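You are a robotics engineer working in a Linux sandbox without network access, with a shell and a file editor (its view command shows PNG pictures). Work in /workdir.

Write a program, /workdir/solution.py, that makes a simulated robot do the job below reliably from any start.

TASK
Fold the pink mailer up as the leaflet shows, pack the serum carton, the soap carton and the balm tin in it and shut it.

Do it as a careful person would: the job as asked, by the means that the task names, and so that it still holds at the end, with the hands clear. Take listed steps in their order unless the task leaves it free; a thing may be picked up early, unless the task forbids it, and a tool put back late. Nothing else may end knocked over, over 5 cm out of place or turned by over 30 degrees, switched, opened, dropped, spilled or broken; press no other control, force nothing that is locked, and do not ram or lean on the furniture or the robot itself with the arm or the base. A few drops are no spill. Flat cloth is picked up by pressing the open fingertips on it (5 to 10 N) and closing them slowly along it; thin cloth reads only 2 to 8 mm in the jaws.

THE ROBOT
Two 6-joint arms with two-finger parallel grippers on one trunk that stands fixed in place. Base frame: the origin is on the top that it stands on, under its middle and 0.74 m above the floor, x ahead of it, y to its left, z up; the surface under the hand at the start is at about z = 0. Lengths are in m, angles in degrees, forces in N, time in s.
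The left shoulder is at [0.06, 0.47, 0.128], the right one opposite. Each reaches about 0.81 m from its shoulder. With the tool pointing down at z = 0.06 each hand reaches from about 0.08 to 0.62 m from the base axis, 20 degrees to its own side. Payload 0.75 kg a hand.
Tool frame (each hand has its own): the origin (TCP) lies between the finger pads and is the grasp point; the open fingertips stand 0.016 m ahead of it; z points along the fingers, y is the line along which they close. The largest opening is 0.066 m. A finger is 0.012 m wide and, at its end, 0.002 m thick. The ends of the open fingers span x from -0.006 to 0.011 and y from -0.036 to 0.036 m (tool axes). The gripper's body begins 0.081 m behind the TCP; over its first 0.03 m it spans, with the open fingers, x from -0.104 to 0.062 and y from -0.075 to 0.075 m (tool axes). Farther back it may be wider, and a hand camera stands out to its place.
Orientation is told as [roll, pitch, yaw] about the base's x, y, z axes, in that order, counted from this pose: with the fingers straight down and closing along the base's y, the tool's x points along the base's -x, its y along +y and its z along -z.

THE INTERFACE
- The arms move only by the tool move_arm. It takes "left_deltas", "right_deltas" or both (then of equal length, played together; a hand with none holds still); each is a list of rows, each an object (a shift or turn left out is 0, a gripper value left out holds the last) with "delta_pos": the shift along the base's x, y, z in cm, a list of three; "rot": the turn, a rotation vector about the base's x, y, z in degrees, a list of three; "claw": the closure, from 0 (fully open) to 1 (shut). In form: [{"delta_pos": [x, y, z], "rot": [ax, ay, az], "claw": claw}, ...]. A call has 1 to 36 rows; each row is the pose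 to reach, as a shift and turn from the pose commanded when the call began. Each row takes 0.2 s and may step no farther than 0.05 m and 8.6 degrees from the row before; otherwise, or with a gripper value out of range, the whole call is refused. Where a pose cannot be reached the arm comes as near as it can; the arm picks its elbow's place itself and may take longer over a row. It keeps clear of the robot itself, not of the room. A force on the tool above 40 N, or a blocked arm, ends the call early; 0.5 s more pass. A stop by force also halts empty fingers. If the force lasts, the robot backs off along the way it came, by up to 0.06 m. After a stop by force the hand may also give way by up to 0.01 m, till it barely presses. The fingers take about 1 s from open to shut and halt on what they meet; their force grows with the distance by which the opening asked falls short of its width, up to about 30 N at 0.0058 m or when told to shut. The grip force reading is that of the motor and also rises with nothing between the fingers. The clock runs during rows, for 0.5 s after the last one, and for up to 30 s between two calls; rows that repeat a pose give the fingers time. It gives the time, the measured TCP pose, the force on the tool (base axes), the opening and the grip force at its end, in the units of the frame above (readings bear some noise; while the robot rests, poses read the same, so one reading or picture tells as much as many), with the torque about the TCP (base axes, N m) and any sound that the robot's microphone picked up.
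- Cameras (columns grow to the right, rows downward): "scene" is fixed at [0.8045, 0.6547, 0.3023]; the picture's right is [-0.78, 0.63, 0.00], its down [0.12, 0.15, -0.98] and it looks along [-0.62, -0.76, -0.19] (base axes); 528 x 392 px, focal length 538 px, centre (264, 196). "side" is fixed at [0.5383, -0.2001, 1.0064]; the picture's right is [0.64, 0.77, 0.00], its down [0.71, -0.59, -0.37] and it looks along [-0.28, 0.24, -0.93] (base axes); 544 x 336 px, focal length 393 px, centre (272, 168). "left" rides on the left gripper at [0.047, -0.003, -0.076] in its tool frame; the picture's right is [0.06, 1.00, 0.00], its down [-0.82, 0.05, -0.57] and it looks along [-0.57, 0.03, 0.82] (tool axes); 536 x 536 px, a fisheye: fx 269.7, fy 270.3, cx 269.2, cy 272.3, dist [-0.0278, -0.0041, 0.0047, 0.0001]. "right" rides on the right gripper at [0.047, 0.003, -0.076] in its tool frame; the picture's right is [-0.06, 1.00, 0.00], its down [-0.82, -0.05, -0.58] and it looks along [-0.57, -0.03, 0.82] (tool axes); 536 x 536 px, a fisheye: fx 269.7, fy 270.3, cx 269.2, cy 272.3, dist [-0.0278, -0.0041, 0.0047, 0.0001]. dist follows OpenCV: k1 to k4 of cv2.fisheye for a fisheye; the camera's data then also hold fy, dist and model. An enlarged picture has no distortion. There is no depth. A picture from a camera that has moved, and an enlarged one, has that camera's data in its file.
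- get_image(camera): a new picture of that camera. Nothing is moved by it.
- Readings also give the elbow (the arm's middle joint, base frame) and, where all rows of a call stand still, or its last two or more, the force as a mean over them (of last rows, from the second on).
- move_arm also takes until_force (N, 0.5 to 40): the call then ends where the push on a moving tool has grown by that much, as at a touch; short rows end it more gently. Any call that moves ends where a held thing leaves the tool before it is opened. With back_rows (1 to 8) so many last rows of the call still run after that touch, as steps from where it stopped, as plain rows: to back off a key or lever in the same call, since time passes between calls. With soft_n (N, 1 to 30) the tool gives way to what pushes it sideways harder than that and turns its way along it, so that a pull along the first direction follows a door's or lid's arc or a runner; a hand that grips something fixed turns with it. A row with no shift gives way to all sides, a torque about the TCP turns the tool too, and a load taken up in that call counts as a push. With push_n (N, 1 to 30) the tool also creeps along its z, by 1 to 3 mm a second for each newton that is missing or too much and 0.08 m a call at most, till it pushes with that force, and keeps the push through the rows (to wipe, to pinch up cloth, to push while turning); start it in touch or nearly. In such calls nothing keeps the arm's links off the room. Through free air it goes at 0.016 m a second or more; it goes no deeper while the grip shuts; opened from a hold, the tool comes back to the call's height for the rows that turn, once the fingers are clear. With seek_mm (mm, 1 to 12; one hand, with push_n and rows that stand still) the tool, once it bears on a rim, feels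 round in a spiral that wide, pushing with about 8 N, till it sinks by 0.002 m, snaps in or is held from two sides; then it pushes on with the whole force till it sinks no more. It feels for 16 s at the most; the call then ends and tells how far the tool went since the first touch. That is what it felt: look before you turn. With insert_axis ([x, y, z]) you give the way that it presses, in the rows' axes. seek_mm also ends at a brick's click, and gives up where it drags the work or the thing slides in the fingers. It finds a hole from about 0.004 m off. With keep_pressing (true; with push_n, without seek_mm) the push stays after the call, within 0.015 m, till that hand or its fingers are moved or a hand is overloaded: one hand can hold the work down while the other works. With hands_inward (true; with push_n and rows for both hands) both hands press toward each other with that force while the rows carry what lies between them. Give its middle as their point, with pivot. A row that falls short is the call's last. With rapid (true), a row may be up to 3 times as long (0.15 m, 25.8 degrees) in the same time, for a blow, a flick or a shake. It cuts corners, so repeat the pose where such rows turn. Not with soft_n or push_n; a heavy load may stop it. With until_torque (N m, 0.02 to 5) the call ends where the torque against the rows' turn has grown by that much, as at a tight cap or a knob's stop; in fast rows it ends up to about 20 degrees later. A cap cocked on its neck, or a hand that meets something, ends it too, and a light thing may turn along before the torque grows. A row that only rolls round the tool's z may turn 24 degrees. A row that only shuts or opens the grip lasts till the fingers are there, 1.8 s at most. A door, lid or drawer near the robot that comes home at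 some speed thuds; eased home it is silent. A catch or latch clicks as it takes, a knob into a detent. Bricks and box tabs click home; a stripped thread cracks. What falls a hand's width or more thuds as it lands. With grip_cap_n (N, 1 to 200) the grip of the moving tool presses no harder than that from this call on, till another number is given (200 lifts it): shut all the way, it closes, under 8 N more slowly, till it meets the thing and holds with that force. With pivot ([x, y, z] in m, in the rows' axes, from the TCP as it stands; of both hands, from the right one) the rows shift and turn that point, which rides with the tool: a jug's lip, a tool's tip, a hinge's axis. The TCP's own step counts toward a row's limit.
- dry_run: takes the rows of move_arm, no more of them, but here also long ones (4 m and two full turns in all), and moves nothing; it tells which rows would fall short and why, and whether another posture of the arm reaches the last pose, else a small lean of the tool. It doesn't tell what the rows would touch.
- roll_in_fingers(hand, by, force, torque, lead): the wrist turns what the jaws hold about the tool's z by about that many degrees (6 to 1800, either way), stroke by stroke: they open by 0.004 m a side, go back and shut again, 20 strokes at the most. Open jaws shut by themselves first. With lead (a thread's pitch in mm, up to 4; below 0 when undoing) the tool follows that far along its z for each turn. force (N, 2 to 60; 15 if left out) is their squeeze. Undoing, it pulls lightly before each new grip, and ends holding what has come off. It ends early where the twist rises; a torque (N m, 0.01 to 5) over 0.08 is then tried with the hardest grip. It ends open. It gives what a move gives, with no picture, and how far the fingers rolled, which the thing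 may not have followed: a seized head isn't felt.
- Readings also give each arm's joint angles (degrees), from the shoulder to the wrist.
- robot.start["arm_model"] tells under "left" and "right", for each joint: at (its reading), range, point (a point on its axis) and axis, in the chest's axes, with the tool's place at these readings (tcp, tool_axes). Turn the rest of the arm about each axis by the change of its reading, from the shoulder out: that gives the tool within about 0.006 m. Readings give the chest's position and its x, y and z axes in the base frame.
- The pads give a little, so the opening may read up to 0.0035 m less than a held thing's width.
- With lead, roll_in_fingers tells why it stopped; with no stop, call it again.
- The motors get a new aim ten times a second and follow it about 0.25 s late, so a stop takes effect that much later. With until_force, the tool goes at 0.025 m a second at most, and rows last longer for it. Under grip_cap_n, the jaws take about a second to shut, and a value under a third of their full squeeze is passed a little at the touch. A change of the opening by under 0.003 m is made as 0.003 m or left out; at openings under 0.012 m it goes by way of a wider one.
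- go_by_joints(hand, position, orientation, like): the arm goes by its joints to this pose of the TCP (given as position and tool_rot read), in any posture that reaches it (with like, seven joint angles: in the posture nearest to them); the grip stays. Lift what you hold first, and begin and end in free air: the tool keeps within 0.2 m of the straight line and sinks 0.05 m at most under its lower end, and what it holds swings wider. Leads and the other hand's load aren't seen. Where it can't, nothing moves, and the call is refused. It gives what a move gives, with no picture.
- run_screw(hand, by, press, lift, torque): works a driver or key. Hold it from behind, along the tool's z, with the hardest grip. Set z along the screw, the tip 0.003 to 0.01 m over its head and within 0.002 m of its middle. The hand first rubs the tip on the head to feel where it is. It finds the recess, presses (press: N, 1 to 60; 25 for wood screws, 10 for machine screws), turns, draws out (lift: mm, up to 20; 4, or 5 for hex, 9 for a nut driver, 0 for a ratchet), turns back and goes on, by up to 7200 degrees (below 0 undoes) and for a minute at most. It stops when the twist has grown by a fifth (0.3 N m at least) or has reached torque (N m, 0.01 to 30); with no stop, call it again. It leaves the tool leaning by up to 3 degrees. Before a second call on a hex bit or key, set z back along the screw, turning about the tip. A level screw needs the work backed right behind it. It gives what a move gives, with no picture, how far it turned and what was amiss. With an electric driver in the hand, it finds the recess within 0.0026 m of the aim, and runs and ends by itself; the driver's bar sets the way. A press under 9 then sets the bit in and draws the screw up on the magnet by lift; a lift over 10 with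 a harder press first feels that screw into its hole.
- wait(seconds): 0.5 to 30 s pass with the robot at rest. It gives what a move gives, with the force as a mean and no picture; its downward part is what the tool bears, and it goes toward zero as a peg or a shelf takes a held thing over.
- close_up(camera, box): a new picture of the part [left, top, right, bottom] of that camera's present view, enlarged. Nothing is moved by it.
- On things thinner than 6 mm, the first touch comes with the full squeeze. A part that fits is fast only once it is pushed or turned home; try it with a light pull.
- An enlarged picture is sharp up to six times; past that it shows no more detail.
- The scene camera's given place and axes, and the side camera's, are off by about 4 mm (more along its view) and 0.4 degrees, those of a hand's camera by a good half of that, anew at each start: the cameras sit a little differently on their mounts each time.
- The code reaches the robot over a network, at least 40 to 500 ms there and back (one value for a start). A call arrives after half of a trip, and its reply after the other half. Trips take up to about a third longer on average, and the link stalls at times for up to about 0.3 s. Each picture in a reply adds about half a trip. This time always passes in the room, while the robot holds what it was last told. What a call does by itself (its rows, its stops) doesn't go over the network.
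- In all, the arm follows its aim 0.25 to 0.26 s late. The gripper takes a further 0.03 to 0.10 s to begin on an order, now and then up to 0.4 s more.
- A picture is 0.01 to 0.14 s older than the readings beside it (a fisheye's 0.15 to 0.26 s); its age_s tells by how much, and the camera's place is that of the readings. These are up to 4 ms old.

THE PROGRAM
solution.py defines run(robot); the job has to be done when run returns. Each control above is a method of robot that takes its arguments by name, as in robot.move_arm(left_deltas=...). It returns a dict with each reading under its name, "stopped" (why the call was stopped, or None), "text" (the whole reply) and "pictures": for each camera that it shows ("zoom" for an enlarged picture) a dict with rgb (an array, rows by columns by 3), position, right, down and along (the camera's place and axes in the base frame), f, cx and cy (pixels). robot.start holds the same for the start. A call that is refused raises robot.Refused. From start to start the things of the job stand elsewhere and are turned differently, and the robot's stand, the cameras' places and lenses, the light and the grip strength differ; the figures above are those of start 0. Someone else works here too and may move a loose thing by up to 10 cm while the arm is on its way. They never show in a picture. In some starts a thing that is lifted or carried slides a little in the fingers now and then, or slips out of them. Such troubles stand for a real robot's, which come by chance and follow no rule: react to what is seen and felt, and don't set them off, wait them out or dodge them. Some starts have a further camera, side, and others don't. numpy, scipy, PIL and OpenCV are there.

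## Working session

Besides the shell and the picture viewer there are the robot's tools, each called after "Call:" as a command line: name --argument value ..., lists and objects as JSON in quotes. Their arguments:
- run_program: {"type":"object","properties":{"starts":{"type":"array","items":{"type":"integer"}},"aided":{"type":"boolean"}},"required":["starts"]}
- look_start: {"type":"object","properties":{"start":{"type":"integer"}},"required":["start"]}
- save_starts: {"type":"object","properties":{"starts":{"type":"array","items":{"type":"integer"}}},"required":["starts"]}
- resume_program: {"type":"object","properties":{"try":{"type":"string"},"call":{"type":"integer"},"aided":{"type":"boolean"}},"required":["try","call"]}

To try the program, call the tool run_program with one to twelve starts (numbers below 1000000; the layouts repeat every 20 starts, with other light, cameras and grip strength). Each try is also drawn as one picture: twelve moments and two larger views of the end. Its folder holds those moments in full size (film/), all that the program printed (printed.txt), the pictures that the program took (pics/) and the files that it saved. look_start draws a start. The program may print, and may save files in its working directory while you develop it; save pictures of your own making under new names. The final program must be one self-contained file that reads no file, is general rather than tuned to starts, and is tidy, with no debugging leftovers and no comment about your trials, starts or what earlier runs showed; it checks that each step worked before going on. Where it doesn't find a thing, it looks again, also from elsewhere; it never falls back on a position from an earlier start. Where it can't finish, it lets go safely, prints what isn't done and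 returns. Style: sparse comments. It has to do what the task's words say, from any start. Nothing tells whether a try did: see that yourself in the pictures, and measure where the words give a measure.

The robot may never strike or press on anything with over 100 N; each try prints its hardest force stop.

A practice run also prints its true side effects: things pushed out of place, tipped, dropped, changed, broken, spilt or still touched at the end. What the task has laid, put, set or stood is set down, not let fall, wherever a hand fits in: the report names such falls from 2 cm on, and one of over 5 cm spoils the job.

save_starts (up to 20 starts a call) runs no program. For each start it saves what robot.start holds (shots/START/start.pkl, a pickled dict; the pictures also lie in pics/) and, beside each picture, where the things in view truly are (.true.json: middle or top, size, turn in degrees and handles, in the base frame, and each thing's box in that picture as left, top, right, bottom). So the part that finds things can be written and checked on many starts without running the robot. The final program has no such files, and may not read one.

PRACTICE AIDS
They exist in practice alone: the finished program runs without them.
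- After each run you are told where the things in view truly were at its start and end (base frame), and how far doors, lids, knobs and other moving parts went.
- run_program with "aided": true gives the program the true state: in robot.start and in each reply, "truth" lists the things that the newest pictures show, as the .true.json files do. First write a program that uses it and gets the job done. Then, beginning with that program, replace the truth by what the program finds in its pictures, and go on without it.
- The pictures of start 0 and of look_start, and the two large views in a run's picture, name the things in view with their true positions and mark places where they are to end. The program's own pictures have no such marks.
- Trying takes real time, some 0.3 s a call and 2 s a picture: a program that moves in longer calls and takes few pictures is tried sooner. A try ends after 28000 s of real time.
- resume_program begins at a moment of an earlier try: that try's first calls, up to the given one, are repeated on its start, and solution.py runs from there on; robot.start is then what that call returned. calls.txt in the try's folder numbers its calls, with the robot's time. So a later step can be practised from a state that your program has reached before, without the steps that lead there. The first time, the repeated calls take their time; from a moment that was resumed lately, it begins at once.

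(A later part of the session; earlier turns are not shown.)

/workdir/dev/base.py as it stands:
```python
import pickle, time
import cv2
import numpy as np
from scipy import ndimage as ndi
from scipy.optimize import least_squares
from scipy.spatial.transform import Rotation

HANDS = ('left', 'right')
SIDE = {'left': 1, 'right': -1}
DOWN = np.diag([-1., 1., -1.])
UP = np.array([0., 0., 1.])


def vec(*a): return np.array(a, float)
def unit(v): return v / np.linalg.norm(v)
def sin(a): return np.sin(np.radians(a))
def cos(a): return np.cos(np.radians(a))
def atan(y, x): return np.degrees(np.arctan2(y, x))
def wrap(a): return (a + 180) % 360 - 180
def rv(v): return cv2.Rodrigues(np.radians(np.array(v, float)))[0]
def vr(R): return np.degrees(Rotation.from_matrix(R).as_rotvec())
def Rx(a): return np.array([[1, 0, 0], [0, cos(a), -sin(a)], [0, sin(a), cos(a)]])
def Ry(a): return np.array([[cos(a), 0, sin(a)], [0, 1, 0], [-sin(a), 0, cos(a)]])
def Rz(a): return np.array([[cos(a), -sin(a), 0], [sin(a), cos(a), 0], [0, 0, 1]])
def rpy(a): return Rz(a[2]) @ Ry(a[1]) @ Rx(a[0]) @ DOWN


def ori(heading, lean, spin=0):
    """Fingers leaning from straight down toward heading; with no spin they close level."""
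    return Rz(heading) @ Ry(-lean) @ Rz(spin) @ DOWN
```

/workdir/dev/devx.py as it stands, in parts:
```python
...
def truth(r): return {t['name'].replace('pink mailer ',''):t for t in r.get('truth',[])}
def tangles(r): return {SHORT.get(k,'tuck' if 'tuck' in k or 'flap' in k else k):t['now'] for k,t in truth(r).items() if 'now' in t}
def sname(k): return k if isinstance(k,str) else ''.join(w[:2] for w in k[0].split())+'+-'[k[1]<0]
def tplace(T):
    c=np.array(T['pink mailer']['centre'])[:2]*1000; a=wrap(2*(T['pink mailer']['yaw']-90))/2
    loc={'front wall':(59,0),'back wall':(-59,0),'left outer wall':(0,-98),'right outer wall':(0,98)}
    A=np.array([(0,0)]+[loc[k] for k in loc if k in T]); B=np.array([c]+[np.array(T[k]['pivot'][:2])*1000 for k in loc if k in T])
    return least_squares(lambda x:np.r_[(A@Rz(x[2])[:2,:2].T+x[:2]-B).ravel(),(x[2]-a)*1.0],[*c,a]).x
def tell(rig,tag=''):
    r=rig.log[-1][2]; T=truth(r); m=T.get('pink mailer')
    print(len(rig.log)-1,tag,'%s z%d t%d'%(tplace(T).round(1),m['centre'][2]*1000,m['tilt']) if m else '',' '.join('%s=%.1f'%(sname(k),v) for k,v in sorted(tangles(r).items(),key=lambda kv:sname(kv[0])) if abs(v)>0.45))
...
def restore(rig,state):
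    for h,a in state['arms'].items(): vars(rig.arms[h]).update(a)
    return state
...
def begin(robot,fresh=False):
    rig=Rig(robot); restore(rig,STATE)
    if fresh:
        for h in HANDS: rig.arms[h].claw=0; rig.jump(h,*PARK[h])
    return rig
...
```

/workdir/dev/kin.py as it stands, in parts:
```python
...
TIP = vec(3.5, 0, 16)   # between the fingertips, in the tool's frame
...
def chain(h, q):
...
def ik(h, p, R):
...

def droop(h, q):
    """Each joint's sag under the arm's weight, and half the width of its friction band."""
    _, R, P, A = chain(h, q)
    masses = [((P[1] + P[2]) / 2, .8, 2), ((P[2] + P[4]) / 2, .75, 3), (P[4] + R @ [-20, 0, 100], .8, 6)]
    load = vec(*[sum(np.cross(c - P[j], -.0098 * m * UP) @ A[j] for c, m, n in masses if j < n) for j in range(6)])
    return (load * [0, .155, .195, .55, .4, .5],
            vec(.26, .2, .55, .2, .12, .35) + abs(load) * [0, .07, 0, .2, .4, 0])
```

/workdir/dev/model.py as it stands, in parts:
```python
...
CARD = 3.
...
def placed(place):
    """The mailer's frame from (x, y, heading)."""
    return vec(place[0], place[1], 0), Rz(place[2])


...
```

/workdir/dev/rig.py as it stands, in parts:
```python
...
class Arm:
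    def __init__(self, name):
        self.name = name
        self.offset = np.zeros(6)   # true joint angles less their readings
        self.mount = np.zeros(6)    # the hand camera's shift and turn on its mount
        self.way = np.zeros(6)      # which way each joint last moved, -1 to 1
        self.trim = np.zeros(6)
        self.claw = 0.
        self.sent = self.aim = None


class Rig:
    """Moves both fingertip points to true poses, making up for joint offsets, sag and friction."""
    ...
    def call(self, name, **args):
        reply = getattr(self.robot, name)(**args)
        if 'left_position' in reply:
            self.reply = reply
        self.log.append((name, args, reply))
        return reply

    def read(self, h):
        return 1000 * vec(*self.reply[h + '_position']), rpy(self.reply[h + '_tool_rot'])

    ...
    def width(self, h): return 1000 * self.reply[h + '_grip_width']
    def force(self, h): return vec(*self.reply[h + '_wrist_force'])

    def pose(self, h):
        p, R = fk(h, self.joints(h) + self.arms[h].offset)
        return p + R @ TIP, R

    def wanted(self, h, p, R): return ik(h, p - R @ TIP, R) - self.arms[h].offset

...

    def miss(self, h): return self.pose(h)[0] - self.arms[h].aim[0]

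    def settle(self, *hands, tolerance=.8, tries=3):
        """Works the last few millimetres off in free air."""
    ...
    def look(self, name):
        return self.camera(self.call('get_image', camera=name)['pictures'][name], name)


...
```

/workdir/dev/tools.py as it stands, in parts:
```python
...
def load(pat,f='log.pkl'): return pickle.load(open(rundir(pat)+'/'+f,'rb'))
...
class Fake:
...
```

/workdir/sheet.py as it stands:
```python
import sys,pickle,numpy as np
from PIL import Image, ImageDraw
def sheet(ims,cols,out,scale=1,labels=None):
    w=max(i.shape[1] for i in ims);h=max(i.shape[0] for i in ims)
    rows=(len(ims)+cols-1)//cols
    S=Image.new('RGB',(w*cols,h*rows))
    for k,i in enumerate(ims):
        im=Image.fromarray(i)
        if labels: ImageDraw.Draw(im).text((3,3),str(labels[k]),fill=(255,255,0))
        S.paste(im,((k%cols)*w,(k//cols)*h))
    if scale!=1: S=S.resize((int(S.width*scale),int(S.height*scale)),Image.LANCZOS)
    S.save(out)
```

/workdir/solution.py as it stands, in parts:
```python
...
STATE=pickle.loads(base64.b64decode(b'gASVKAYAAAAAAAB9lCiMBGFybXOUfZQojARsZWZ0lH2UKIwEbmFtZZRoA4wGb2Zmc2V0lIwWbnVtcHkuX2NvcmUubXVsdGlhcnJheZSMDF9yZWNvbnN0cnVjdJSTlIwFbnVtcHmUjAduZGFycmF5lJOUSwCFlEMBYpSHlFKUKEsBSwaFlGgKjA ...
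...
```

View /workdir/v/a.png

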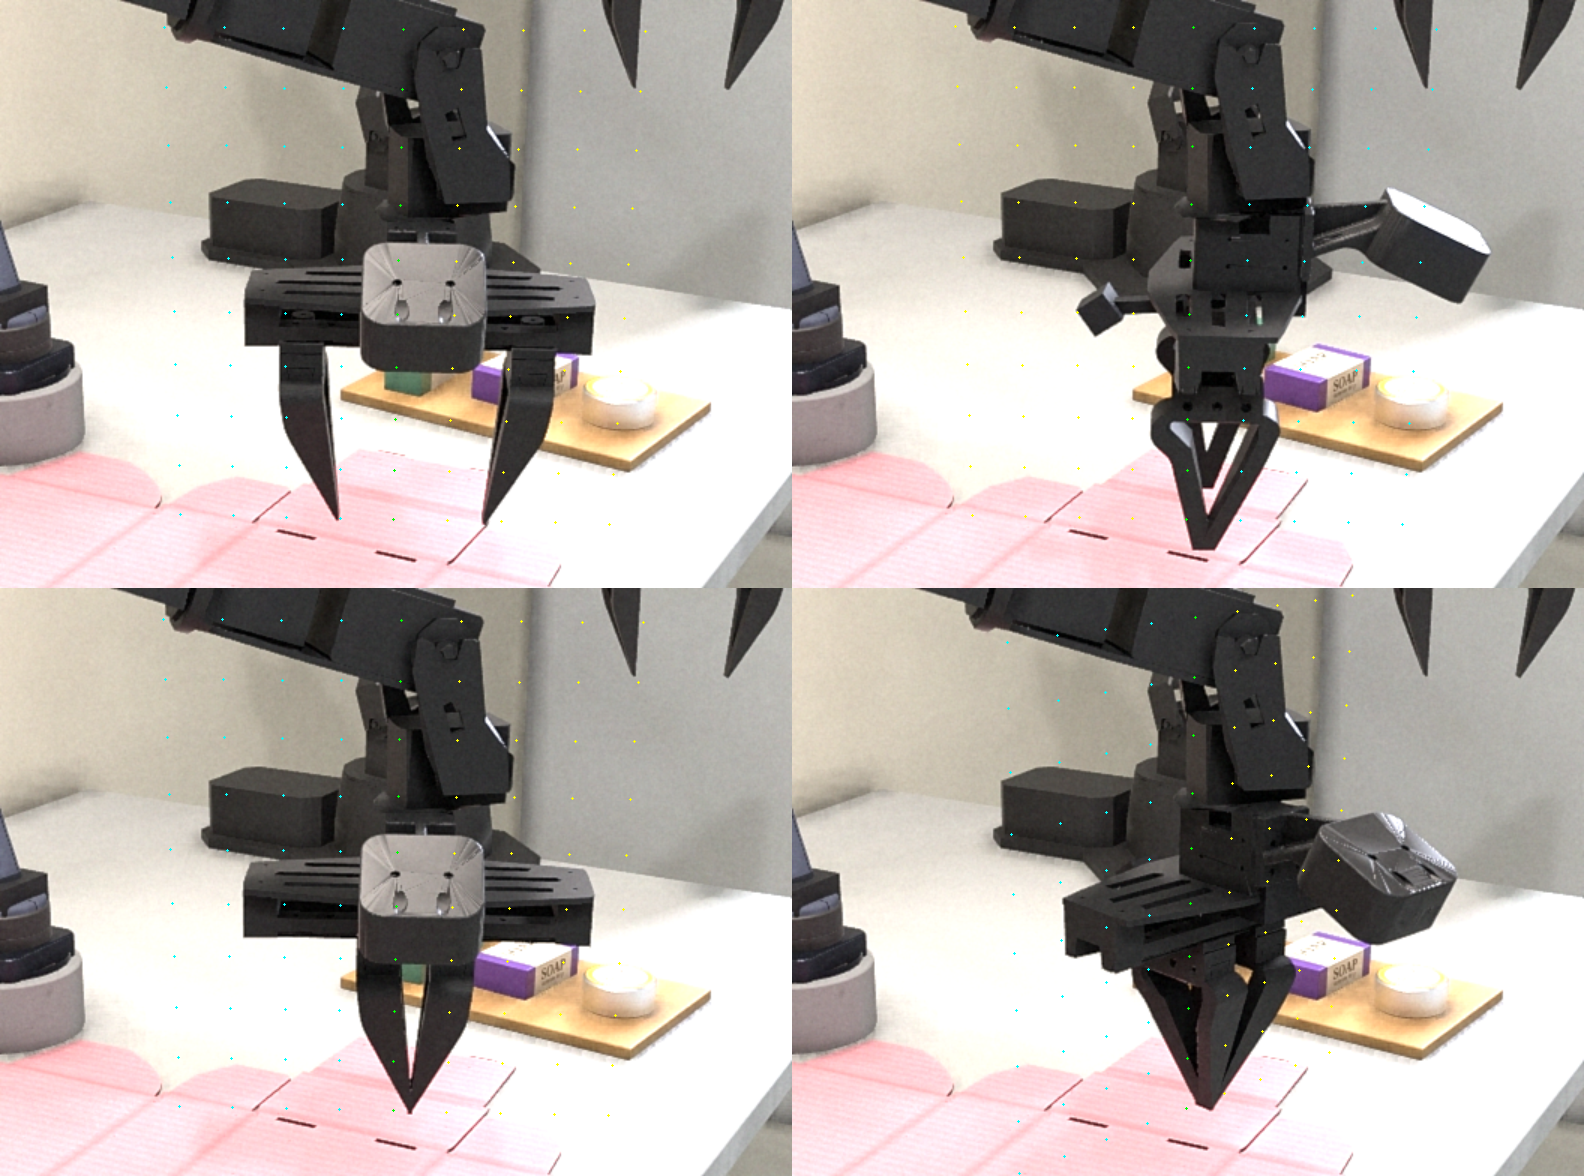

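```bash
cd /workdir/dev; python3 - <<'EOF'
s=open('kin.py').read()
s=s.replace('''def droop(h, q):
    """Each joint's sag under the arm's weight, and half the width of its friction band."""
    _, R, P, A = chain(h, q)
''','''def droop(h, q, push=np.zeros(3)):
    """Each joint's sag under the arm's weight and its push, and half the width of its friction band."""
    p, R, P, A = chain(h, q)
''')
s=s.replace('''    return (load * [0, .155, .195, .55, .4, .5],''','''    pushed = (np.cross(p + R @ TIP - P, push / 1000) * A).sum(1)
    return ((load - pushed) * [.25, .155, .195, .55, .4, .5],''')
open('kin.py','w').write(s)
s=open('rig.py').read()
s=s.replace("        self.trim = np.zeros(6)\n","        self.trim = np.zeros(6)\n        self.push = np.zeros(3)     # the force that it is to bear on the work with\n        self.low = 0.               # how much lower than reckoned its fingertips are\n",1)
s=s.replace("droop(h, q)","droop(h, q, arm.push)")
s=s.replace("return p + R @ TIP, R\n","return p + R @ TIP - self.arms[h].low * UP, R\n")
s=s.replace("return ik(h, p - R @ TIP, R) - self.arms[h].offset","return ik(h, p - R @ TIP + self.arms[h].low * UP, R) - self.arms[h].offset")
open('rig.py','w').write(s)
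EOF
cat > job.py <<'EOF'


# ---------------------------------------------------------------- handling

OPEN = 66.


def other(h): return HANDS[h == 'left']
def claw_for(width): return float(np.clip(1 - width / OPEN, 0, 1))


def by_lower_tip(point, R, width=OPEN):
    """The pose that brings the lower of the two fingertips to this point."""
    return point + R[:, 1] * np.sign(R[2, 1]) * width / 2, R, claw_for(width)


class Hands:
    """Moves given in the mailer's frame."""

    def __init__(self, rig, place):
        self.rig, self.place, self.angles = rig, place, {}

    def world(self, paths):
        p, R = placed(self.place)
        return {h: [(p + R @ at, R @ turn, *claw) for at, turn, *claw in path] for h, path in paths.items()}

    def local(self, at, turn):
        p, R = placed(self.place)
        return R.T @ (at - p), R.T @ turn

    def aim(self, h): return self.local(*self.rig.arms[h].aim)

    def go(self, step=25., turn=6., hold=0, options={}, **paths):
        return self.rig.go(step, turn, hold, options, **self.world(paths))

    def travel(self, hold=0, **paths):
        return self.rig.travel(hold=hold, **self.world(paths))

    def rise(self, h, z):
        self.rig.arms[h].push = np.zeros(3)
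        at, R = self.aim(h)
        self.go(step=8, **{h: [(at + 4 * UP, R)]})
        self.go(**{h: [(vec(at[0], at[1], max(z, at[2] + 4)), R)]})

    def land(self, h, at, R, claw, start=70):
        """Comes down on what lies at this pose, and learns the fingertips' height from the touch."""
        arm = self.rig.arms[h]
        self.travel(**{h: [(at + start * UP, R, claw)]})
        self.go(step=15, **{h: [(at + 14 * UP, R), (at + 7 * UP, R)]})
        self.rig.settle(h, tries=2)
        self.go(step=2.5, **{h: [(at - UP, R)]})
        arm.push = -5 * UP
        self.go(**{h: [(at - UP, R)]})
        arm.low += self.rig.pose(h)[0][2] - at[2]
        print('land', h, round(arm.low, 1), self.rig.force(h), end='; ')

    def pin(self, h, u, v, width=OPEN, lean=40, force=16):
        """Holds the mailer down with both fingertips."""
        R, at = ori(-90 * SIDE[h], lean), vec(u, v, CARD + 5 * sin(lean))
        self.land(h, at, R, claw_for(width))
        self.rig.arms[h].push = -force * UP
        self.go(**{h: [(at, R)]})

    def lift(self, h, hinge, out, length, spin, angle):
        """Raises a flat panel by the friction of one fingertip on its edge, till the crease takes a set."""
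        R = ori(atan(-out[1], -out[0]), 10, spin)
        def at(a, r, z=.3): return by_lower_tip(hinge + r * (out * cos(a) + UP * sin(a)) + z * UP, R)
        self.land(h, *at(0, length + 4))
        self.rig.arms[h].push = -2 * UP
        self.go(step=2, **{h: [at(0, length - 6)]})
        self.rig.arms[h].push = np.zeros(3)
        self.go(step=4, **{h: [at(0, length - 7)] + [at(a, length - 7) for a in np.r_[1.5, 3.5, 6:angle:4]]})
        self.go(step=6, **{h: [at(angle - 4, length + 14)]})

    def fold(self, h, hinge, out, length, spin, angle, dwell=5, lean=35):
        """Gets a fingertip under a raised panel and pushes it over."""
        R = ori(atan(-out[1], -out[0]), lean, spin)
        def at(a, r): return by_lower_tip(hinge + (r * cos(a) + 1.5 * sin(a)) * out + (1.5 + r * sin(a) - 1.5 * cos(a)) * UP, R)
        self.go(step=15, **{h: [at(40, length + 28), at(8, length + 18)]})
        self.go(step=7, hold=dwell, **{h: [at(a, length - 13) for a in np.linspace(10, angle, 19)]})
        self.tell('pressed')
        self.go(step=10, **{h: [at(a, length - 13) for a in np.linspace(angle, 75, 8)] + [at(70, length + 20)]})
EOF
echo "base.py kin.py rig.py model.py vision.py calib.py job.py devx.py" > LIB
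cat >> devx.py <<'EOF'
def _tell(self,tag=''): tell(self.rig,tag)
Hands.tell=_tell
def tlocate(job,look=True):
    if look: job.rig.look('scene')
    job.rig.call('wait',seconds=.5) if 'pink mailer' not in truth(job.rig.log[-1][2]) else None
    t=tplace(truth(job.rig.log[-1][2])); job.place=t+job.gauge
def start_job(robot,fresh=False):
    rig=begin(robot,fresh); job=Hands(rig,STATE['place']); job.gauge=STATE.get('gauge'); job.angles=STATE.get('angles',{})
    if job.gauge is None: job.gauge=STATE['place']-tplace(truth(robot.start)); rig.arms['right'].low=2.7; rig.arms['left'].low=1.
    return rig,job
def mark(job,name='state.pkl'):
    rig=job.rig
    pickle.dump(dict(arms={h:vars(a) for h,a in rig.arms.items()},calls=len(rig.log)-1,place=job.place,gauge=job.gauge,angles=job.angles),open(name,'wb')); print('MARK',name,len(rig.log)-1)
EOF
cat > f1.py <<'EOF'
def run(robot):
    rig,job=start_job(robot,True)
    try:
        job.pin('left',-30,55,30); tlocate(job); job.tell('pinned')
        a=('right',vec(59,-35,0),vec(1,0,0),61.3,90)
        job.lift(*a,70); job.tell('lifted')
        job.fold(*a,165); job.tell('front'); job.rise('right',110); mark(job,'s1.pkl')
        for h in ('right','left'):
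            s=SIDE[h]
            job.rise(other(h),80)
            if h=='left': job.travel(right=[(vec(-55,-120,120),ori(90,40))])
            job.pin(other(h),-55,-60*s); tlocate(job); job.tell('pinned')
            a=(h,vec(-85,94.5*s,0),vec(0,s,0),55.8,90*s)
            job.lift(*a,70); job.tell('lifted')
            job.fold(*a,175); job.tell('ear'); job.rise(h,110)
            a=(h,vec(0,162.5*s,0),vec(0,s,0),62.7,90*s)
            job.lift(*a,110); job.tell('lifted'); job.rise(h,110)
        rig.look('scene'); job.tell()
    finally: mark(job); pickle.dump(rig.log,open('log.pkl','wb'))
EOF
cd ..; ./mk f1.py '009*'
```

```text
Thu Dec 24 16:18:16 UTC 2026
```

Call:
run_program --starts '[4]' --aided true

```text
start 4: the program ran to its end; ended at 174 s after 91 calls; force stops 0; side effects: mailer is still touched; mailer back is still touched; picture: runs/020_start4/film.png
truly, at the start (base frame, m): pink mailer middle [0.277, -0.128, 0.002], turned 93.0 degrees; serum carton middle [0.198, 0.23, 0.024], turned 88.0 degrees; pink mailer inside top [0.273, -0.128, 0.003], turned 93.0 degrees; soap carton middle [0.268, 0.228, 0.02], turned 81.0 degrees; balm tin middle [0.341, 0.213, 0.02], turned 85.0 degrees; pink mailer right outer wall middle [0.27, 0.001, 0.002], turned to -0.0 degrees (shut 90.0, open 0.0); pink mailer right front ear middle [0.358, -0.001, 0.002], turned to -0.0 degrees (shut 90.0, open 0.0); pink mailer front wall middle [0.366, -0.122, 0.002], turned to 0.0 degrees (shut 90.0, open 0.0); pink mailer right wall top middle [0.268, 0.035, 0.002], turned to 0.0 degrees (shut 90.0, open 0.0); pink mailer right back ear middle [0.182, -0.012, 0.002], turned to 0.0 degrees (shut 90.0, open 0.0); pink mailer back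 wall middle [0.188, -0.133, 0.002], turned to -0.0 degrees (shut 90.0, open 0.0); pink mailer right inner wall middle [0.266, 0.068, 0.002], turned to 0.0 degrees (shut 90.0, open 0.0); order board middle [0.27, 0.224, 0.005], turned 85.0 degrees; pink mailer left outer wall middle [0.285, -0.256, 0.002], turned to -0.0 degrees (shut 90.0, open 0.0); pink mailer right lid wing middle [0.093, -0.029, 0.002], turned to 0.0 degrees (shut 90.0, open 0.0); pink mailer left front ear middle [0.373, -0.243, 0.002], turned to -0.0 degrees (shut 90.0, open 0.0)
truly, at the end (base frame, m): pink mailer middle [0.276, -0.124, 0.002], turned 93.0 degrees; serum carton middle [0.198, 0.23, 0.024], turned 88.0 degrees; pink mailer inside top [0.272, -0.124, 0.003], turned 93.0 degrees; soap carton middle [0.268, 0.228, 0.02], turned 81.0 degrees; balm tin middle [0.341, 0.213, 0.02], turned 85.0 degrees; pink mailer left back ear middle [0.194, -0.249, 0.002], turned to 0.3 degrees (shut 90.0, open 0.0); pink mailer back wall middle [0.186, -0.128, 0.002], turned to 0.0 degrees (shut 90.0, open 0.0); pink mailer left outer wall middle [0.283, -0.252, 0.002], turned to 0.0 degrees (shut 90.0, open 0.0); pink mailer left wall top middle [0.284, -0.286, 0.002], turned to 7.5 degrees (shut 90.0, open 0.0); pink mailer right inner wall middle [0.266, 0.062, 0.025], turned to 49.7 degrees (shut 90.0, open 0.0); pink mailer right outer wall middle [0.269, 0.005, 0.002], turned to 0.3 degrees (shut 90.0, open 0.0); pink mailer left inner wall middle [0.286, -0.306, 0.027], turned to 47.7 degrees (shut 90.0, open 0.0); pink mailer left lid wing middle [0.103, -0.242, 0.002], turned to 0.0 degrees (shut 90.0, open 0.0); pink mailer right wall top middle [0.267, 0.039, 0.002], turned to 0.2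 degrees (shut 90.0, open 0.0); pink mailer lid middle [0.099, -0.133, 0.002], turned to -0.0 degrees (shut 90.0, open 0.0); pink mailer right front ear middle [0.357, 0.002, 0.002], turned to -0.0 degrees (shut 90.0, open 0.0)
truly, parts that move: pink mailer right outer wall turns from 90 (shut) to 0 (open) degrees: -0 at the start, -0 to 0.3 on the way, 0.3 at the end; pink mailer right front ear turns from 90 (shut) to 0 (open) degrees: -0 at the start, -0 to -0 on the way, -0 at the end; pink mailer front wall turns from 90 (shut) to 0 (open) degrees: 0 at the start, 0 to 1 on the way, 0.9 at the end; pink mailer right wall top turns from 90 (shut) to 0 (open) degrees: 0 at the start, 0 to 8.1 on the way, 0.2 at the end; pink mailer right back ear turns from 90 (shut) to 0 (open) degrees: 0 at the start, 0 to 1.1 on the way, 1 at the end; pink mailer back wall turns from 90 (shut) to 0 (open) degrees: -0 at the start, -0 to -0 on the way, 0 at the end; pink mailer right inner wall turns from 90 (shut) to 0 (open) degrees: 0 at the start, 0 to 100.9 on the way, 49.7 at the end; pink mailer left outer wall turns from 90 (shut) to 0 (open) degrees: -0 at the start, -0.1 to -0 on the way, 0 at the end
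land left 1.1 [ 1.9 -1.   5.4]; 9 pinned [ 277.  -127.2    3.4] z2 t0 
land right 2.8 [-0.9  0.  11.1]; 18 lifted [ 275.  -126.8    2.4] z2 t0 front=1.0
21 pressed [ 275.  -126.6    2.4] z2 t0 front=1.0
22 front [ 275.  -126.6    2.4] z2 t0 front=1.0
MARK s1.pkl 24
land left 1.4 [0.6 0.8 6.7]; 32 pinned [ 275.  -126.     2.9] z2 t0 front=1.0
land right 1.6 [-0.7  0.2  6.6]; 39 lifted [ 274.7 -124.6    2.6] z2 t0 
41 pressed [ 274.5 -124.1    2.7] z2 t0 
42 ear [ 274.2 -124.1    2.7] z2 t0 
land right 2.1 [-2.1 -0.9 10.3]; 53 lifted [ 275.  -122.4    3.4] z2 t0 in-=48.0 to-=7.6
land right 2.5 [-0.7  0.8  6.5]; 65 pinned [ 275.  -122.1    3.5] z2 t0 in-=47.9 to-=7.5
land left 2.8 [-1.2  2.4  0.2]; 74 lifted [ 274.  -122.     4.1] z2 t0 baea+=1.1 in-=47.8 to-=7.5
76 pressed [ 274.  -122.     4.1] z2 t0 baea+=1.1 in-=47.7 to-=7.5
77 ear [ 274.  -122.     4.1] z2 t0 baea+=1.0 in-=47.7 to-=7.5
land left 0.8 [-0.6  0.   5.2]; 88 lifted [ 276.  -123.7    3. ] z2 t0 baea+=1.0 in+=49.7 in-=47.7 to-=7.5
91  [ 276.  -123.7    3. ] z2 t0 in+=49.7 in-=47.7 to-=7.5
MARK state.pkl 91
```

```bash
cd /workdir/dev; cat >> tools.py <<'EOF'
def trace(pat,h,a,b,state='state.pkl',low=None):
    log=load(pat); S=load(pat,state); rig=Rig(Fake(log[0][2])); restore(rig,S)
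    if low is not None: rig.arms[h].low=low
    pl=None
    for i,(n,args,r) in enumerate(log):
        T=truth(r)
        if 'pink mailer' in T: pl=tplace(T)+S['gauge']
        if a<=i<=b and 'left_position' in r:
            rig.reply=r; p,R=rig.pose(h); P,M=placed(pl); w=rig.width(h)
            tips=sorted([M.T@(p+s*R[:,1]*w/2-P) for s in (1,-1)],key=lambda x:x[2])
            print(i,n[:4],len(args.get(h+'_deltas',[])),tips[0],tips[1],rig.force(h),'%.0f'%w,' '.join('%s=%.1f'%(sname(k),v) for k,v in tangles(r).items() if abs(v)>.45))
EOF
python3 -c "
from tools import *
trace('020*','right',11,18,low=2.8); trace('020*','right',34,39,low=1.6); trace('020*','right',47,53,low=2.1); trace('020*','left',68,74,low=2.8);  trace('020*','left',82,88,low=.8)"
```

```text
11 move 5 [125.4 -33.9   7.6] [ 60.4 -34.1  18.8] [-0.1  0.7  0.1] 66 
12 move 1 [123.9 -34.3   6.6] [ 59.  -34.5  18. ] [1.4 1.7 0.2] 66 
13 move 1 [124.7 -34.5   8.4] [ 59.8 -34.7  20. ] [-1.5 -1.  -0.7] 66 
14 move 4 [124.8 -35.6   0.4] [ 60.  -35.8  12.1] [0.9 0.4 6.5] 66 
15 move 1 [124.7 -35.5   0.3] [ 60.3 -35.8  11.7] [-0.9  0.  11.1] 65 
16 move 6 [119.3 -37.3   0.4] [ 54.4 -37.1  11.6] [5.5 3.5 0.7] 66 
17 move 19 [ 83.6 -35.2  47.8] [ 18.8 -36.5  59.6] [2.1 1.9 0. ] 66 front=1.0
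18 move 4 [ 92.3 -35.3  67.4] [ 27.5 -36.2  79. ] [-1.1 -0.2 -1.5] 66 front=1.0
34 move 5 [ -85.5 -155.6    8.2] [-85.4 -90.7  19.8] [0.  0.7 1.1] 66 
35 move 4 [ -85.3 -155.3    0.3] [-85.6 -90.4  11.9] [-0.8 -0.4  5.7] 66 
36 move 1 [ -84.4 -155.6    0.2] [-84.8 -90.8  11.8] [-0.7  0.2  6.6] 66 
37 move 6 [ -84.1 -155.4    0.1] [-83.1 -90.3  10. ] [ -4.  -14.9  20.7] 66 
38 move 19 [ -84.2 -117.6   44.6] [-84.3 -52.6  55.5] [ 0.6 -1.6 -0.7] 66 
39 move 4 [ -84.1 -125.6   63.4] [-84.2 -60.6  74.4] [-0.7  0.9 -0.8] 66 
47 move 1 [   2.2 -231.9    6. ] [   1.4 -167.    17.3] [ 0.2 -0.8 -2.3] 66 
48 move 1 [   3.1 -230.8    7.5] [   2.3 -165.9   18.8] [ 0.3 -0.4 -0.9] 66 
49 move 4 [   1.8 -231.     0.4] [   1.3 -166.1   11.9] [-1.2 -1.3  6.7] 66 
50 move 1 [   1.8 -231.     0.4] [   1.3 -166.2   11.8] [-2.1 -0.9 10.3] 66 
51 move 6 [   0.7 -223.8    0.5] [   0.5 -158.9   11.8] [-1.4 -2.1  2.8] 66 
52 move 29 [  -0.  -147.    58.6] [  0.1 -82.3  70.4] [-3.  -0.7  6.6] 66 in-=98.0 to-=10.7
53 move 4 [  -1.5 -145.6   74.8] [ -1.  -80.7  86.1] [-0.5 -1.  -0.9] 66 in-=48.0 to-=7.6
68 move 1 [-82.1 155.9   0.1] [-82.   91.   11.4] [-0.1  1.4 -0.3] 66 to-=7.5 in-=47.8
69 move 1 [-82.4 155.2   2.6] [-83.1  90.2  13.6] [ 0.4  0.7 -1.2] 66 to-=7.5 in-=47.8
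70 move 4 [-83.7 154.7  -1.4] [-84.1  89.9  10.3] [-0.1  3.1 10.3] 66 to-=7.5 in-=47.8
71 move 1 [-82.5 150.8  -0.2] [-83.2  86.1  12.2] [-1.2  2.4  0.2] 66 to-=7.5 in-=47.8
72 move 6 [-81.6 137.9   7.9] [-81.8  73.3  21.1] [-0.8  2.5  0.3] 66 baea+=1.1 to-=7.5 in-=47.8
73 move 19 [-81.4 108.4  54.5] [-81.8  43.9  68.2] [-0.9  3.1 -0.5] 66 baea+=1.1 to-=7.5 in-=47.8
74 move 4 [-82.8 116.8  71.8] [-83.7  52.3  85. ] [ 0.3 -2.9 -0.1] 66 baea+=1.1 to-=7.5 in-=47.8
82 move 1 [  3.2 228.2  10.2] [  2.5 163.3  21.6] [0.5 0.  0.7] 66 to-=7.5 in-=47.7 baea+=1.0
83 move 1 [  2.2 228.6   8.4] [  1.8 163.7  19.9] [ 0.5 -1.  -0.3] 66 to-=7.5 in-=47.7 baea+=1.0
84 move 4 [  3.7 228.4   0.9] [  3.2 163.6  12.7] [ 0.4 -0.1  1.1] 66 to-=7.5 in-=47.7 baea+=1.0
85 move 1 [  3.5 228.9   0.2] [  3.1 164.   11.8] [-0.6  0.   5.2] 66 to-=7.5 baea+=1.0 in-=47.7
86 move 6 [  4.8 224.8   0.2] [  4.8 159.7  10.8] [-3.4  9.6  6.5] 66 to-=7.5 baea+=1.0 in-=47.7
87 move 29 [  4.1 148.   58.4] [ 5.5 83.2 70.5] [1.3 2.5 4. ] 66 in+=100.9 to+=8.1 to-=7.5 in-=47.7 baea+=1.0
88 move 4 [ -2.  143.2  72.5] [-1.  78.3 84.1] [-1.6  3.   0. ] 66 in+=49.7 to-=7.5 in-=47.7 baea+=1.0
```

```bash
cd /workdir/dev; cat >> tools.py <<'EOF'
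def commands(log,h,sent=None):
    """(index, list of commanded joint rows, actual joints, reply) for each move"""
    rd=lambda r:(1000*vec(*r[h+'_position']),rpy(r[h+'_tool_rot']))
    sent=sent or rd(log[0][2]); out=[]
    for i,(n,a,r) in enumerate(log):
        if n=='go_by_joints' and a['hand']==h:
            sent=(1000*vec(*a['position']),rpy(a['orientation'])); out.append((i,[ik(h,*sent)],ik(h,*rd(r)),r))
        if n=='move_arm' and a.get(h+'_deltas'):
            rows=[(sent[0]+10*vec(*d['delta_pos']),rv(d['rot'])@sent[1]) for d in a[h+'_deltas']]; sent=rows[-1]
            out.append((i,[ik(h,*x) for x in rows],ik(h,*rd(r)),r))
            if r['stopped'] or 'measured one' in r['text']: sent=rd(r)
    return out
EOF
python3 -c "
from tools import *
np.set_printoptions(precision=2)
log=load('020*')
for h,rng in (('left',range(55,90)),('right',range(9,20))):
  last=None
  for i,rows,q,r in commands(log,h):
    if i in rng and last is not None: 
        sag,band=droop(h,q); print(i,len(rows),'dq',(q-last)[[0,1,2,4]],'lead',(rows[-1]+sag-q)[[0,1,2,4]],'band',band[[0,1,2,4]],r[h+'_wrist_force'])
    last=q
"
```

```text
66 19 dq [  4.58  -4.96 -13.24  46.37] lead [ 0.17 -0.65 -0.65  0.54] band [0.26 0.67 0.55 0.18] [-0.3, -0.1, -1.3]
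67 5 dq [ 0.02  3.85  4.88 -9.02] lead [ 0.09  1.46  0.66 -0.79] band [0.26 0.68 0.55 0.18] [-0.7, 3.3, 15.2]
68 1 dq [-0.23 -0.08 -0.22 -1.91] lead [-0.11  0.1  -0.38  0.03] band [0.26 0.68 0.55 0.2 ] [-0.1, 1.4, -0.3]
69 1 dq [ 0.22  0.01 -0.58  0.79] lead [ 0.21 -0.38 -0.27 -0.08] band [0.26 0.68 0.55 0.19] [0.4, 0.7, -1.2]
70 4 dq [-0.03  0.08  0.75 -1.34] lead [ 0.14  1.5   0.44 -0.31] band [0.26 0.68 0.55 0.2 ] [-0.1, 3.1, 10.3]
71 1 dq [ 0.01  0.15 -0.52 -0.29] lead [ 0.09  0.5  -0.35  0.01] band [0.26 0.69 0.55 0.2 ] [-1.2, 2.4, 0.2]
72 6 dq [ 0.18  1.01 -3.48  1.75] lead [ 0.29  0.7  -0.36 -0.08] band [0.26 0.7  0.55 0.2 ] [-0.8, 2.5, 0.3]
73 19 dq [  0.64   1.69 -12.44  10.19] lead [ 0.34  0.88 -0.75  0.36] band [0.26 0.72 0.55 0.21] [-0.9, 3.1, -0.5]
74 4 dq [ 0.05 -2.36  0.54  2.18] lead [-0.17 -0.81  0.57  0.07] band [0.26 0.71 0.55 0.2 ] [0.3, -2.9, -0.1]
75 8 dq [ -4.45 -15.56  41.45 -48.15] lead [-0.17  0.62  0.55 -0.25] band [0.26 0.59 0.55 0.3 ] [-0.2, -0.3, 1.2]
76 28 dq [  3.95  17.71 -28.89   8.75] lead [ 0.12  0.66 -0.42  0.25] band [0.26 0.72 0.55 0.32] [-0.6, 2.0, 0.8]
77 19 dq [ -2.06 -17.06  13.98   4.09] lead [-0.3  -0.69  0.5   0.37] band [0.26 0.63 0.55 0.32] [0.8, -2.6, -0.4]
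78 1 dq [-0.12 -0.07  0.01  0.6 ] lead [-0.18 -0.68  0.12  0.44] band [0.26 0.62 0.55 0.32] [0.2, -3.1, -1.7]
79 1 dq [ 0.02 -1.43 -1.92  2.97] lead [-0.14 -0.7  -0.37 -0.02] band [0.26 0.62 0.55 0.32] [-0.5, -0.2, -1.3]
80 4 dq [-12.21   1.86  -3.32  25.31] lead [-0.14  0.83 -0.74  0.49] band [0.26 0.62 0.55 0.22] [-0.7, 2.9, -1.4]
81 5 dq [ -0.04   5.72   4.88 -10.49] lead [0.03 0.55 0.56 0.04] band [0.26 0.63 0.55 0.22] [0.3, -0.2, 1.1]
82 1 dq [0.22 0.49 0.7  0.9 ] lead [ 0.18  0.56  0.73 -0.19] band [0.26 0.63 0.55 0.21] [0.5, 0.0, 0.7]
83 1 dq [-0.06  0.09  0.27 -0.3 ] lead [-0.27  0.47  0.64 -0.32] band [0.26 0.63 0.55 0.21] [0.5, -1.0, -0.3]
84 4 dq [-0.07  0.69  0.57 -1.58] lead [-0.2   0.6   0.55 -0.04] band [0.26 0.63 0.55 0.21] [0.4, -0.1, 1.1]
85 1 dq [-0.03  0.09  0.02  0.03] lead [-0.14  0.87  0.1   0.38] band [0.26 0.63 0.55 0.21] [-0.6, 0.0, 5.2]
86 6 dq [ 0.17  1.21 -2.02  1.7 ] lead [ 0.73  0.96 -0.62 -0.65] band [0.26 0.64 0.55 0.2 ] [-3.4, 9.6, 6.5]
87 29 dq [  3.66   7.1  -24.15  15.07] lead [0.68 0.92 0.14 0.09] band [0.26 0.71 0.55 0.21] [1.3, 2.5, 4.0]
88 4 dq [ 0.52  0.26 -3.22  3.72] lead [ 0.4   0.66 -0.63  0.33] band [0.26 0.72 0.55 0.2 ] [-1.6, 3.0, 0.0]
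89 1 dq [ 0.16 -0.01 -0.69  0.67] lead [ 0.24 -0.36 -0.41  0.32] band [0.26 0.72 0.55 0.2 ] [-0.6, -0.4, -0.8]
10 25 dq [ 25.05  43.03 -29.68  -6.3 ] lead [ 0.28  0.56 -0.41 -0.01] band [0.26 0.65 0.55 0.19] [-2.3, -2.2, -0.1]
11 5 dq [  0.11   4.6    5.27 -10.16] lead [ 0.17  0.54  0.68 -0.08] band [0.26 0.66 0.55 0.19] [-0.1, 0.7, 0.1]
12 1 dq [ 0.02 -0.05  0.31 -0.09] lead [-0.35 -0.63  0.55  0.01] band [0.26 0.66 0.55 0.19] [1.4, 1.7, 0.2]
13 1 dq [-0.08  0.02 -0.44  0.56] lead [-0.36 -0.65 -0.05 -0.13] band [0.26 0.66 0.55 0.19] [-1.5, -1.0, -0.7]
14 4 dq [-0.11  0.71  0.5  -1.04] lead [-0.25  0.55  0.93 -0.62] band [0.26 0.67 0.55 0.19] [0.9, 0.4, 6.5]
15 1 dq [-0.02 -0.15  0.29 -0.41] lead [-0.05  0.9   0.88 -0.25] band [0.26 0.67 0.55 0.19] [-0.9, 0.0, 11.1]
16 6 dq [ 0.26 -1.12  1.91 -1.14] lead [ 0.77 -0.63  1.02  0.04] band [0.26 0.66 0.55 0.19] [5.5, 3.5, 0.7]
17 19 dq [ 3.39 -8.24  3.49  5.18] lead [ 0.22 -0.9   0.69 -0.  ] band [0.26 0.62 0.55 0.19] [2.1, 1.9, 0.0]
18 4 dq [-0.81 -0.49 -3.3   3.52] lead [-0.2  -0.66 -0.57  0.36] band [0.26 0.62 0.55 0.19] [-1.1, -0.2, -1.5]
19 9 dq [ -9.77  27.65 -31.6   26.81] lead [-0.25  0.64 -0.18 -0.23] band [0.26 0.75 0.55 0.29] [-2.1, -2.4, 0.5]
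```

```bash
cd /workdir/dev; python3 -c "
from tools import *
trace('020*','left',66,72,low=1.0)
np.set_printoptions(precision=2)
log=load('020*')
for i,rows,q,r in commands(log,'left'):
    if 66<=i<=72: print(i,q,rows[-1]-q,r['left_wrist_torque'],r['right_wrist_force'],r['text'][:0])
print(log[67][2]['text'][:600])
"
```

```text
66 move 19 [-82.7 162.8  53.9] [-83.5  97.5  62.4] [-0.3 -0.1 -1.3] 66 to-=7.5 in-=47.8
67 move 5 [-83.2 164.5   0.2] [-83.8  99.2   8.9] [-0.7  3.3 15.2] 66 to-=7.5 in-=47.8
68 move 1 [-82.1 155.9   1.9] [-82.   91.   13.2] [-0.1  1.4 -0.3] 66 to-=7.5 in-=47.8
69 move 1 [-82.4 155.2   4.4] [-83.1  90.2  15.4] [ 0.4  0.7 -1.2] 66 to-=7.5 in-=47.8
70 move 4 [-83.7 154.7   0.4] [-84.1  89.9  12.1] [-0.1  3.1 10.3] 66 to-=7.5 in-=47.8
71 move 1 [-82.5 150.8   1.6] [-83.2  86.1  14. ] [-1.2  2.4  0.2] 66 to-=7.5 in-=47.8
72 move 6 [-81.6 137.9   9.7] [-81.8  73.3  22.9] [-0.8  2.5  0.3] 66 baea+=1.1 to-=7.5 in-=47.8
66 [75.22 24.1  86.41  0.67 60.97 75.63] [ 0.17 -1.7  -1.31 -0.12  0.48  0.55] [-0.06, 0.0, -0.01] [0.8, 3.8, 9.9] 
67 [75.24 27.95 91.3   0.83 51.95 75.47] [ 0.09  0.39  0.04  0.4  -0.85 -0.43] [0.68, 0.09, 0.03] [0.2, 3.9, 9.1] 
68 [75.01 27.87 91.08  1.61 50.04 75.36] [-0.11 -0.97 -1.01  0.19 -0.04 -0.32] [0.03, 0.02, -0.01] [0.4, 2.8, 9.8] 
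69 [75.23 27.88 90.5   1.22 50.84 75.19] [ 0.21 -1.45 -0.9   0.08 -0.16 -0.15] [-0.01, 0.04, -0.02] [0.4, 3.0, 10.4] 
70 [75.2  27.96 91.24  1.77 49.5  75.05] [ 0.14  0.43 -0.18 -0.06 -0.39 -0.08] [0.35, 0.0, -0.04] [0.6, 3.9, 9.5] 
71 [75.22 28.12 90.72  1.64 49.22 74.9 ] [ 0.09 -0.57 -0.98 -0.25 -0.07  0.07] [0.03, -0.03, 0.02] [-0.3, 3.6, 9.9] 
72 [75.4  29.13 87.24  1.5  50.96 75.68] [ 0.29 -0.4  -1.   -0.21 -0.16  0.29] [0.02, 0.03, 0.01] [-0.8, 2.8, 10.7] 
t: 128.6
left_position: [0.1815, -0.0001, 0.0211]
left_tool_rot: [-8.7, -1.5, 0.8]
left_wrist_force: [-0.7, 3.3, 15.2]
left_wrist_torque: [0.68, 0.09, 0.03]
left_grip_width: 0.0659
left_gripper_force: 0.0
left_joint angles: [75.2, 27.9, 0.0, 91.3, 0.9, 51.9, 75.4]
left_elbow: [0.109, 0.283, 0.3649]
right_position: [0.2217, -0.2018, 0.0175]
right_tool_rot: [-2.3, -38.4, 94.0]
right_wrist_force: [0.2, 3.9, 9.1]
right_wrist_torque: [0.09, -0.24, 0.06]
right_grip_width: 0.0659
right_gripper_force: 0.0
right_joint angles: [41.5, -0.2, 0.0, 148.3, 81.7, 28.2, -125.4]
right_elbow: [0.1038, -0.4309, 0
```

View /workdir/runs/020_start4/film.png

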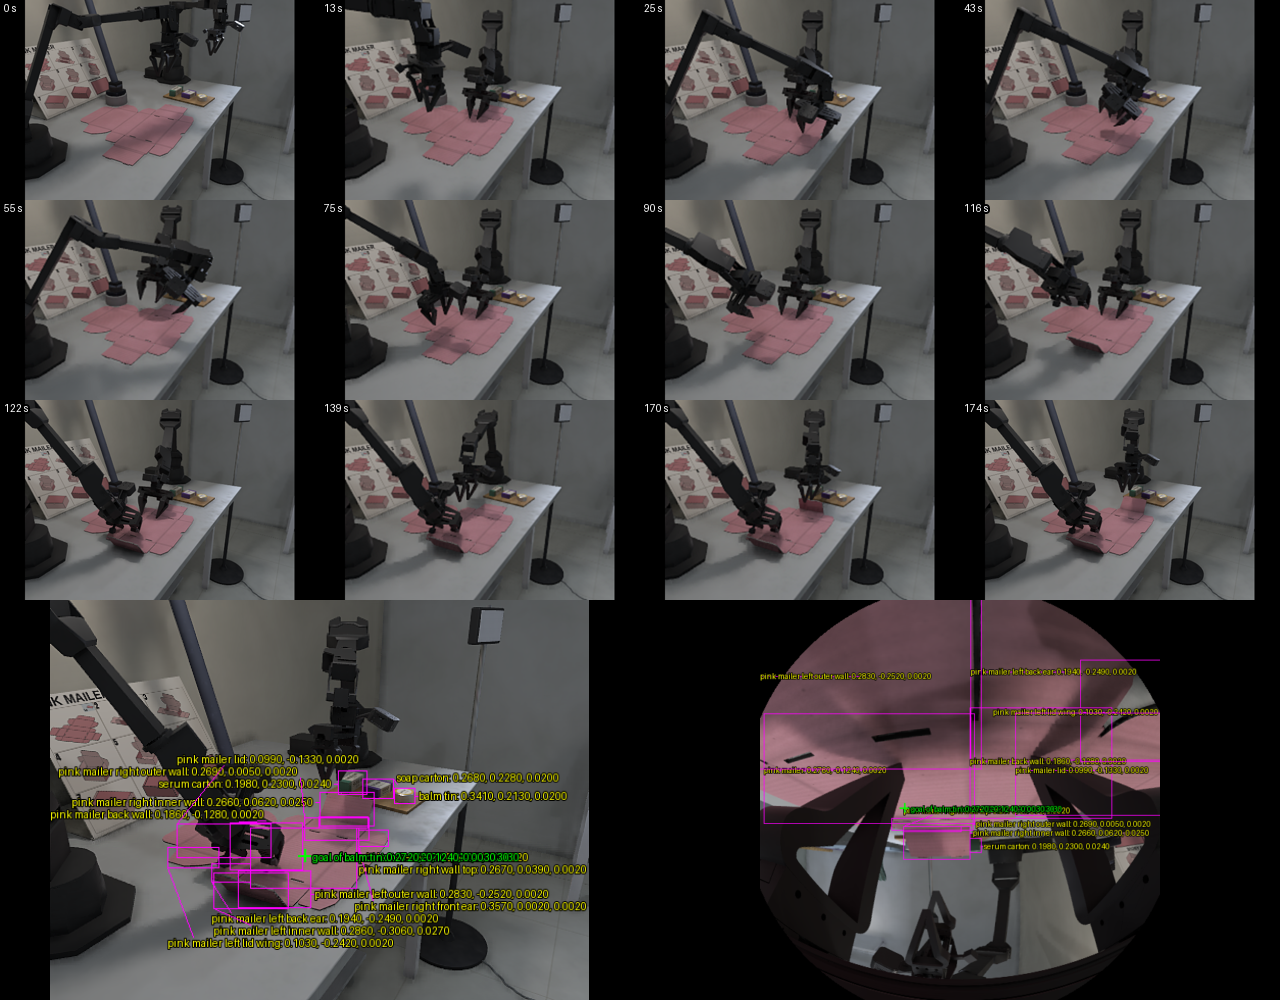

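```bash
cd /workdir/dev; python3 - <<'EOF'
s=open('job.py').read()
a=s.index("    def lift("); b=s.index("    def fold(")
s=s[:a]+'''    def lift(self, h, hinge, out, length, spin, angle, bite=8):
        """Raises a flat panel by the friction of one fingertip on its edge, till the crease takes a set."""
        R, width = ori(atan(-out[1], -out[0]), 7, spin), OPEN - 2 * (4 + bite)
        def at(a, r, z=0.): return by_lower_tip(hinge + r * (out * cos(a) + UP * sin(a)) + z * UP, R, width)
        self.land(h, *by_lower_tip(hinge + (length + 4) * out, R))
        self.rig.relax(h)
        self.go(hold=4, **{h: [(*self.aim(h), claw_for(width))]})
        self.tell('bite')
        self.go(step=4, **{h: [at(a, length - bite, 1.4) for a in np.r_[1, 2, 4]]})
        self.tell('4')
        self.go(step=4, **{h: [at(a, length - bite, 1.4) for a in np.r_[7:angle:4]]})
        self.go(step=6, **{h: [at(angle - 4, length + 14)]})

'''+s[b:]
open('job.py','w').write(s)
s=open('rig.py').read()
s=s.replace('''    def miss(self, h)''','''    def relax(self, h):
        """Aims at where the hand is, so that it rests there without pressing."""
        arm = self.arms[h]
        arm.aim, arm.push, arm.way = self.pose(h), np.zeros(3), np.zeros(6)
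        self.go(**{h: [arm.aim]})

    def miss(self, h)''')
open('rig.py','w').write(s)
EOF
cat > f1.py <<'EOF'
def run(robot):
    rig,job=start_job(robot,True)
    try:
        job.pin('left',-30,55,30); tlocate(job); job.tell('pinned')
        a=('right',vec(59,-35,0),vec(1,0,0),61.3,90)
        job.lift(*a,70); job.tell('lifted')
        if tangles(rig.reply).get('front',0)<10: return
        job.fold(*a,165); job.tell('front'); job.rise('right',110); mark(job,'s1.pkl')
        for h in ('right','left'):
            s=SIDE[h]
            job.rise(h,80); job.rise(other(h),80)
            if h=='left': job.travel(right=[(vec(-55,-120,120),ori(90,40))])
            job.pin(other(h),-55,-60*s); tlocate(job); job.tell('pinned')
            a=(h,vec(-85,94.5*s,0),vec(0,s,0),55.8,90*s)
            job.lift(*a,70); job.tell('lifted')
            job.fold(*a,175); job.tell('ear'); job.rise(h,110)
            a=(h,vec(0,162.5*s,0),vec(0,s,0),62.7,90*s)
            job.lift(*a,110); job.tell('lifted'); job.rise(h,110)
        rig.look('scene'); job.tell()
    finally: mark(job); pickle.dump(rig.log,open('log.pkl','wb'))
EOF
cd ..; ./mk f1.py '009*'
```

```text
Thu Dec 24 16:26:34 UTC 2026
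```

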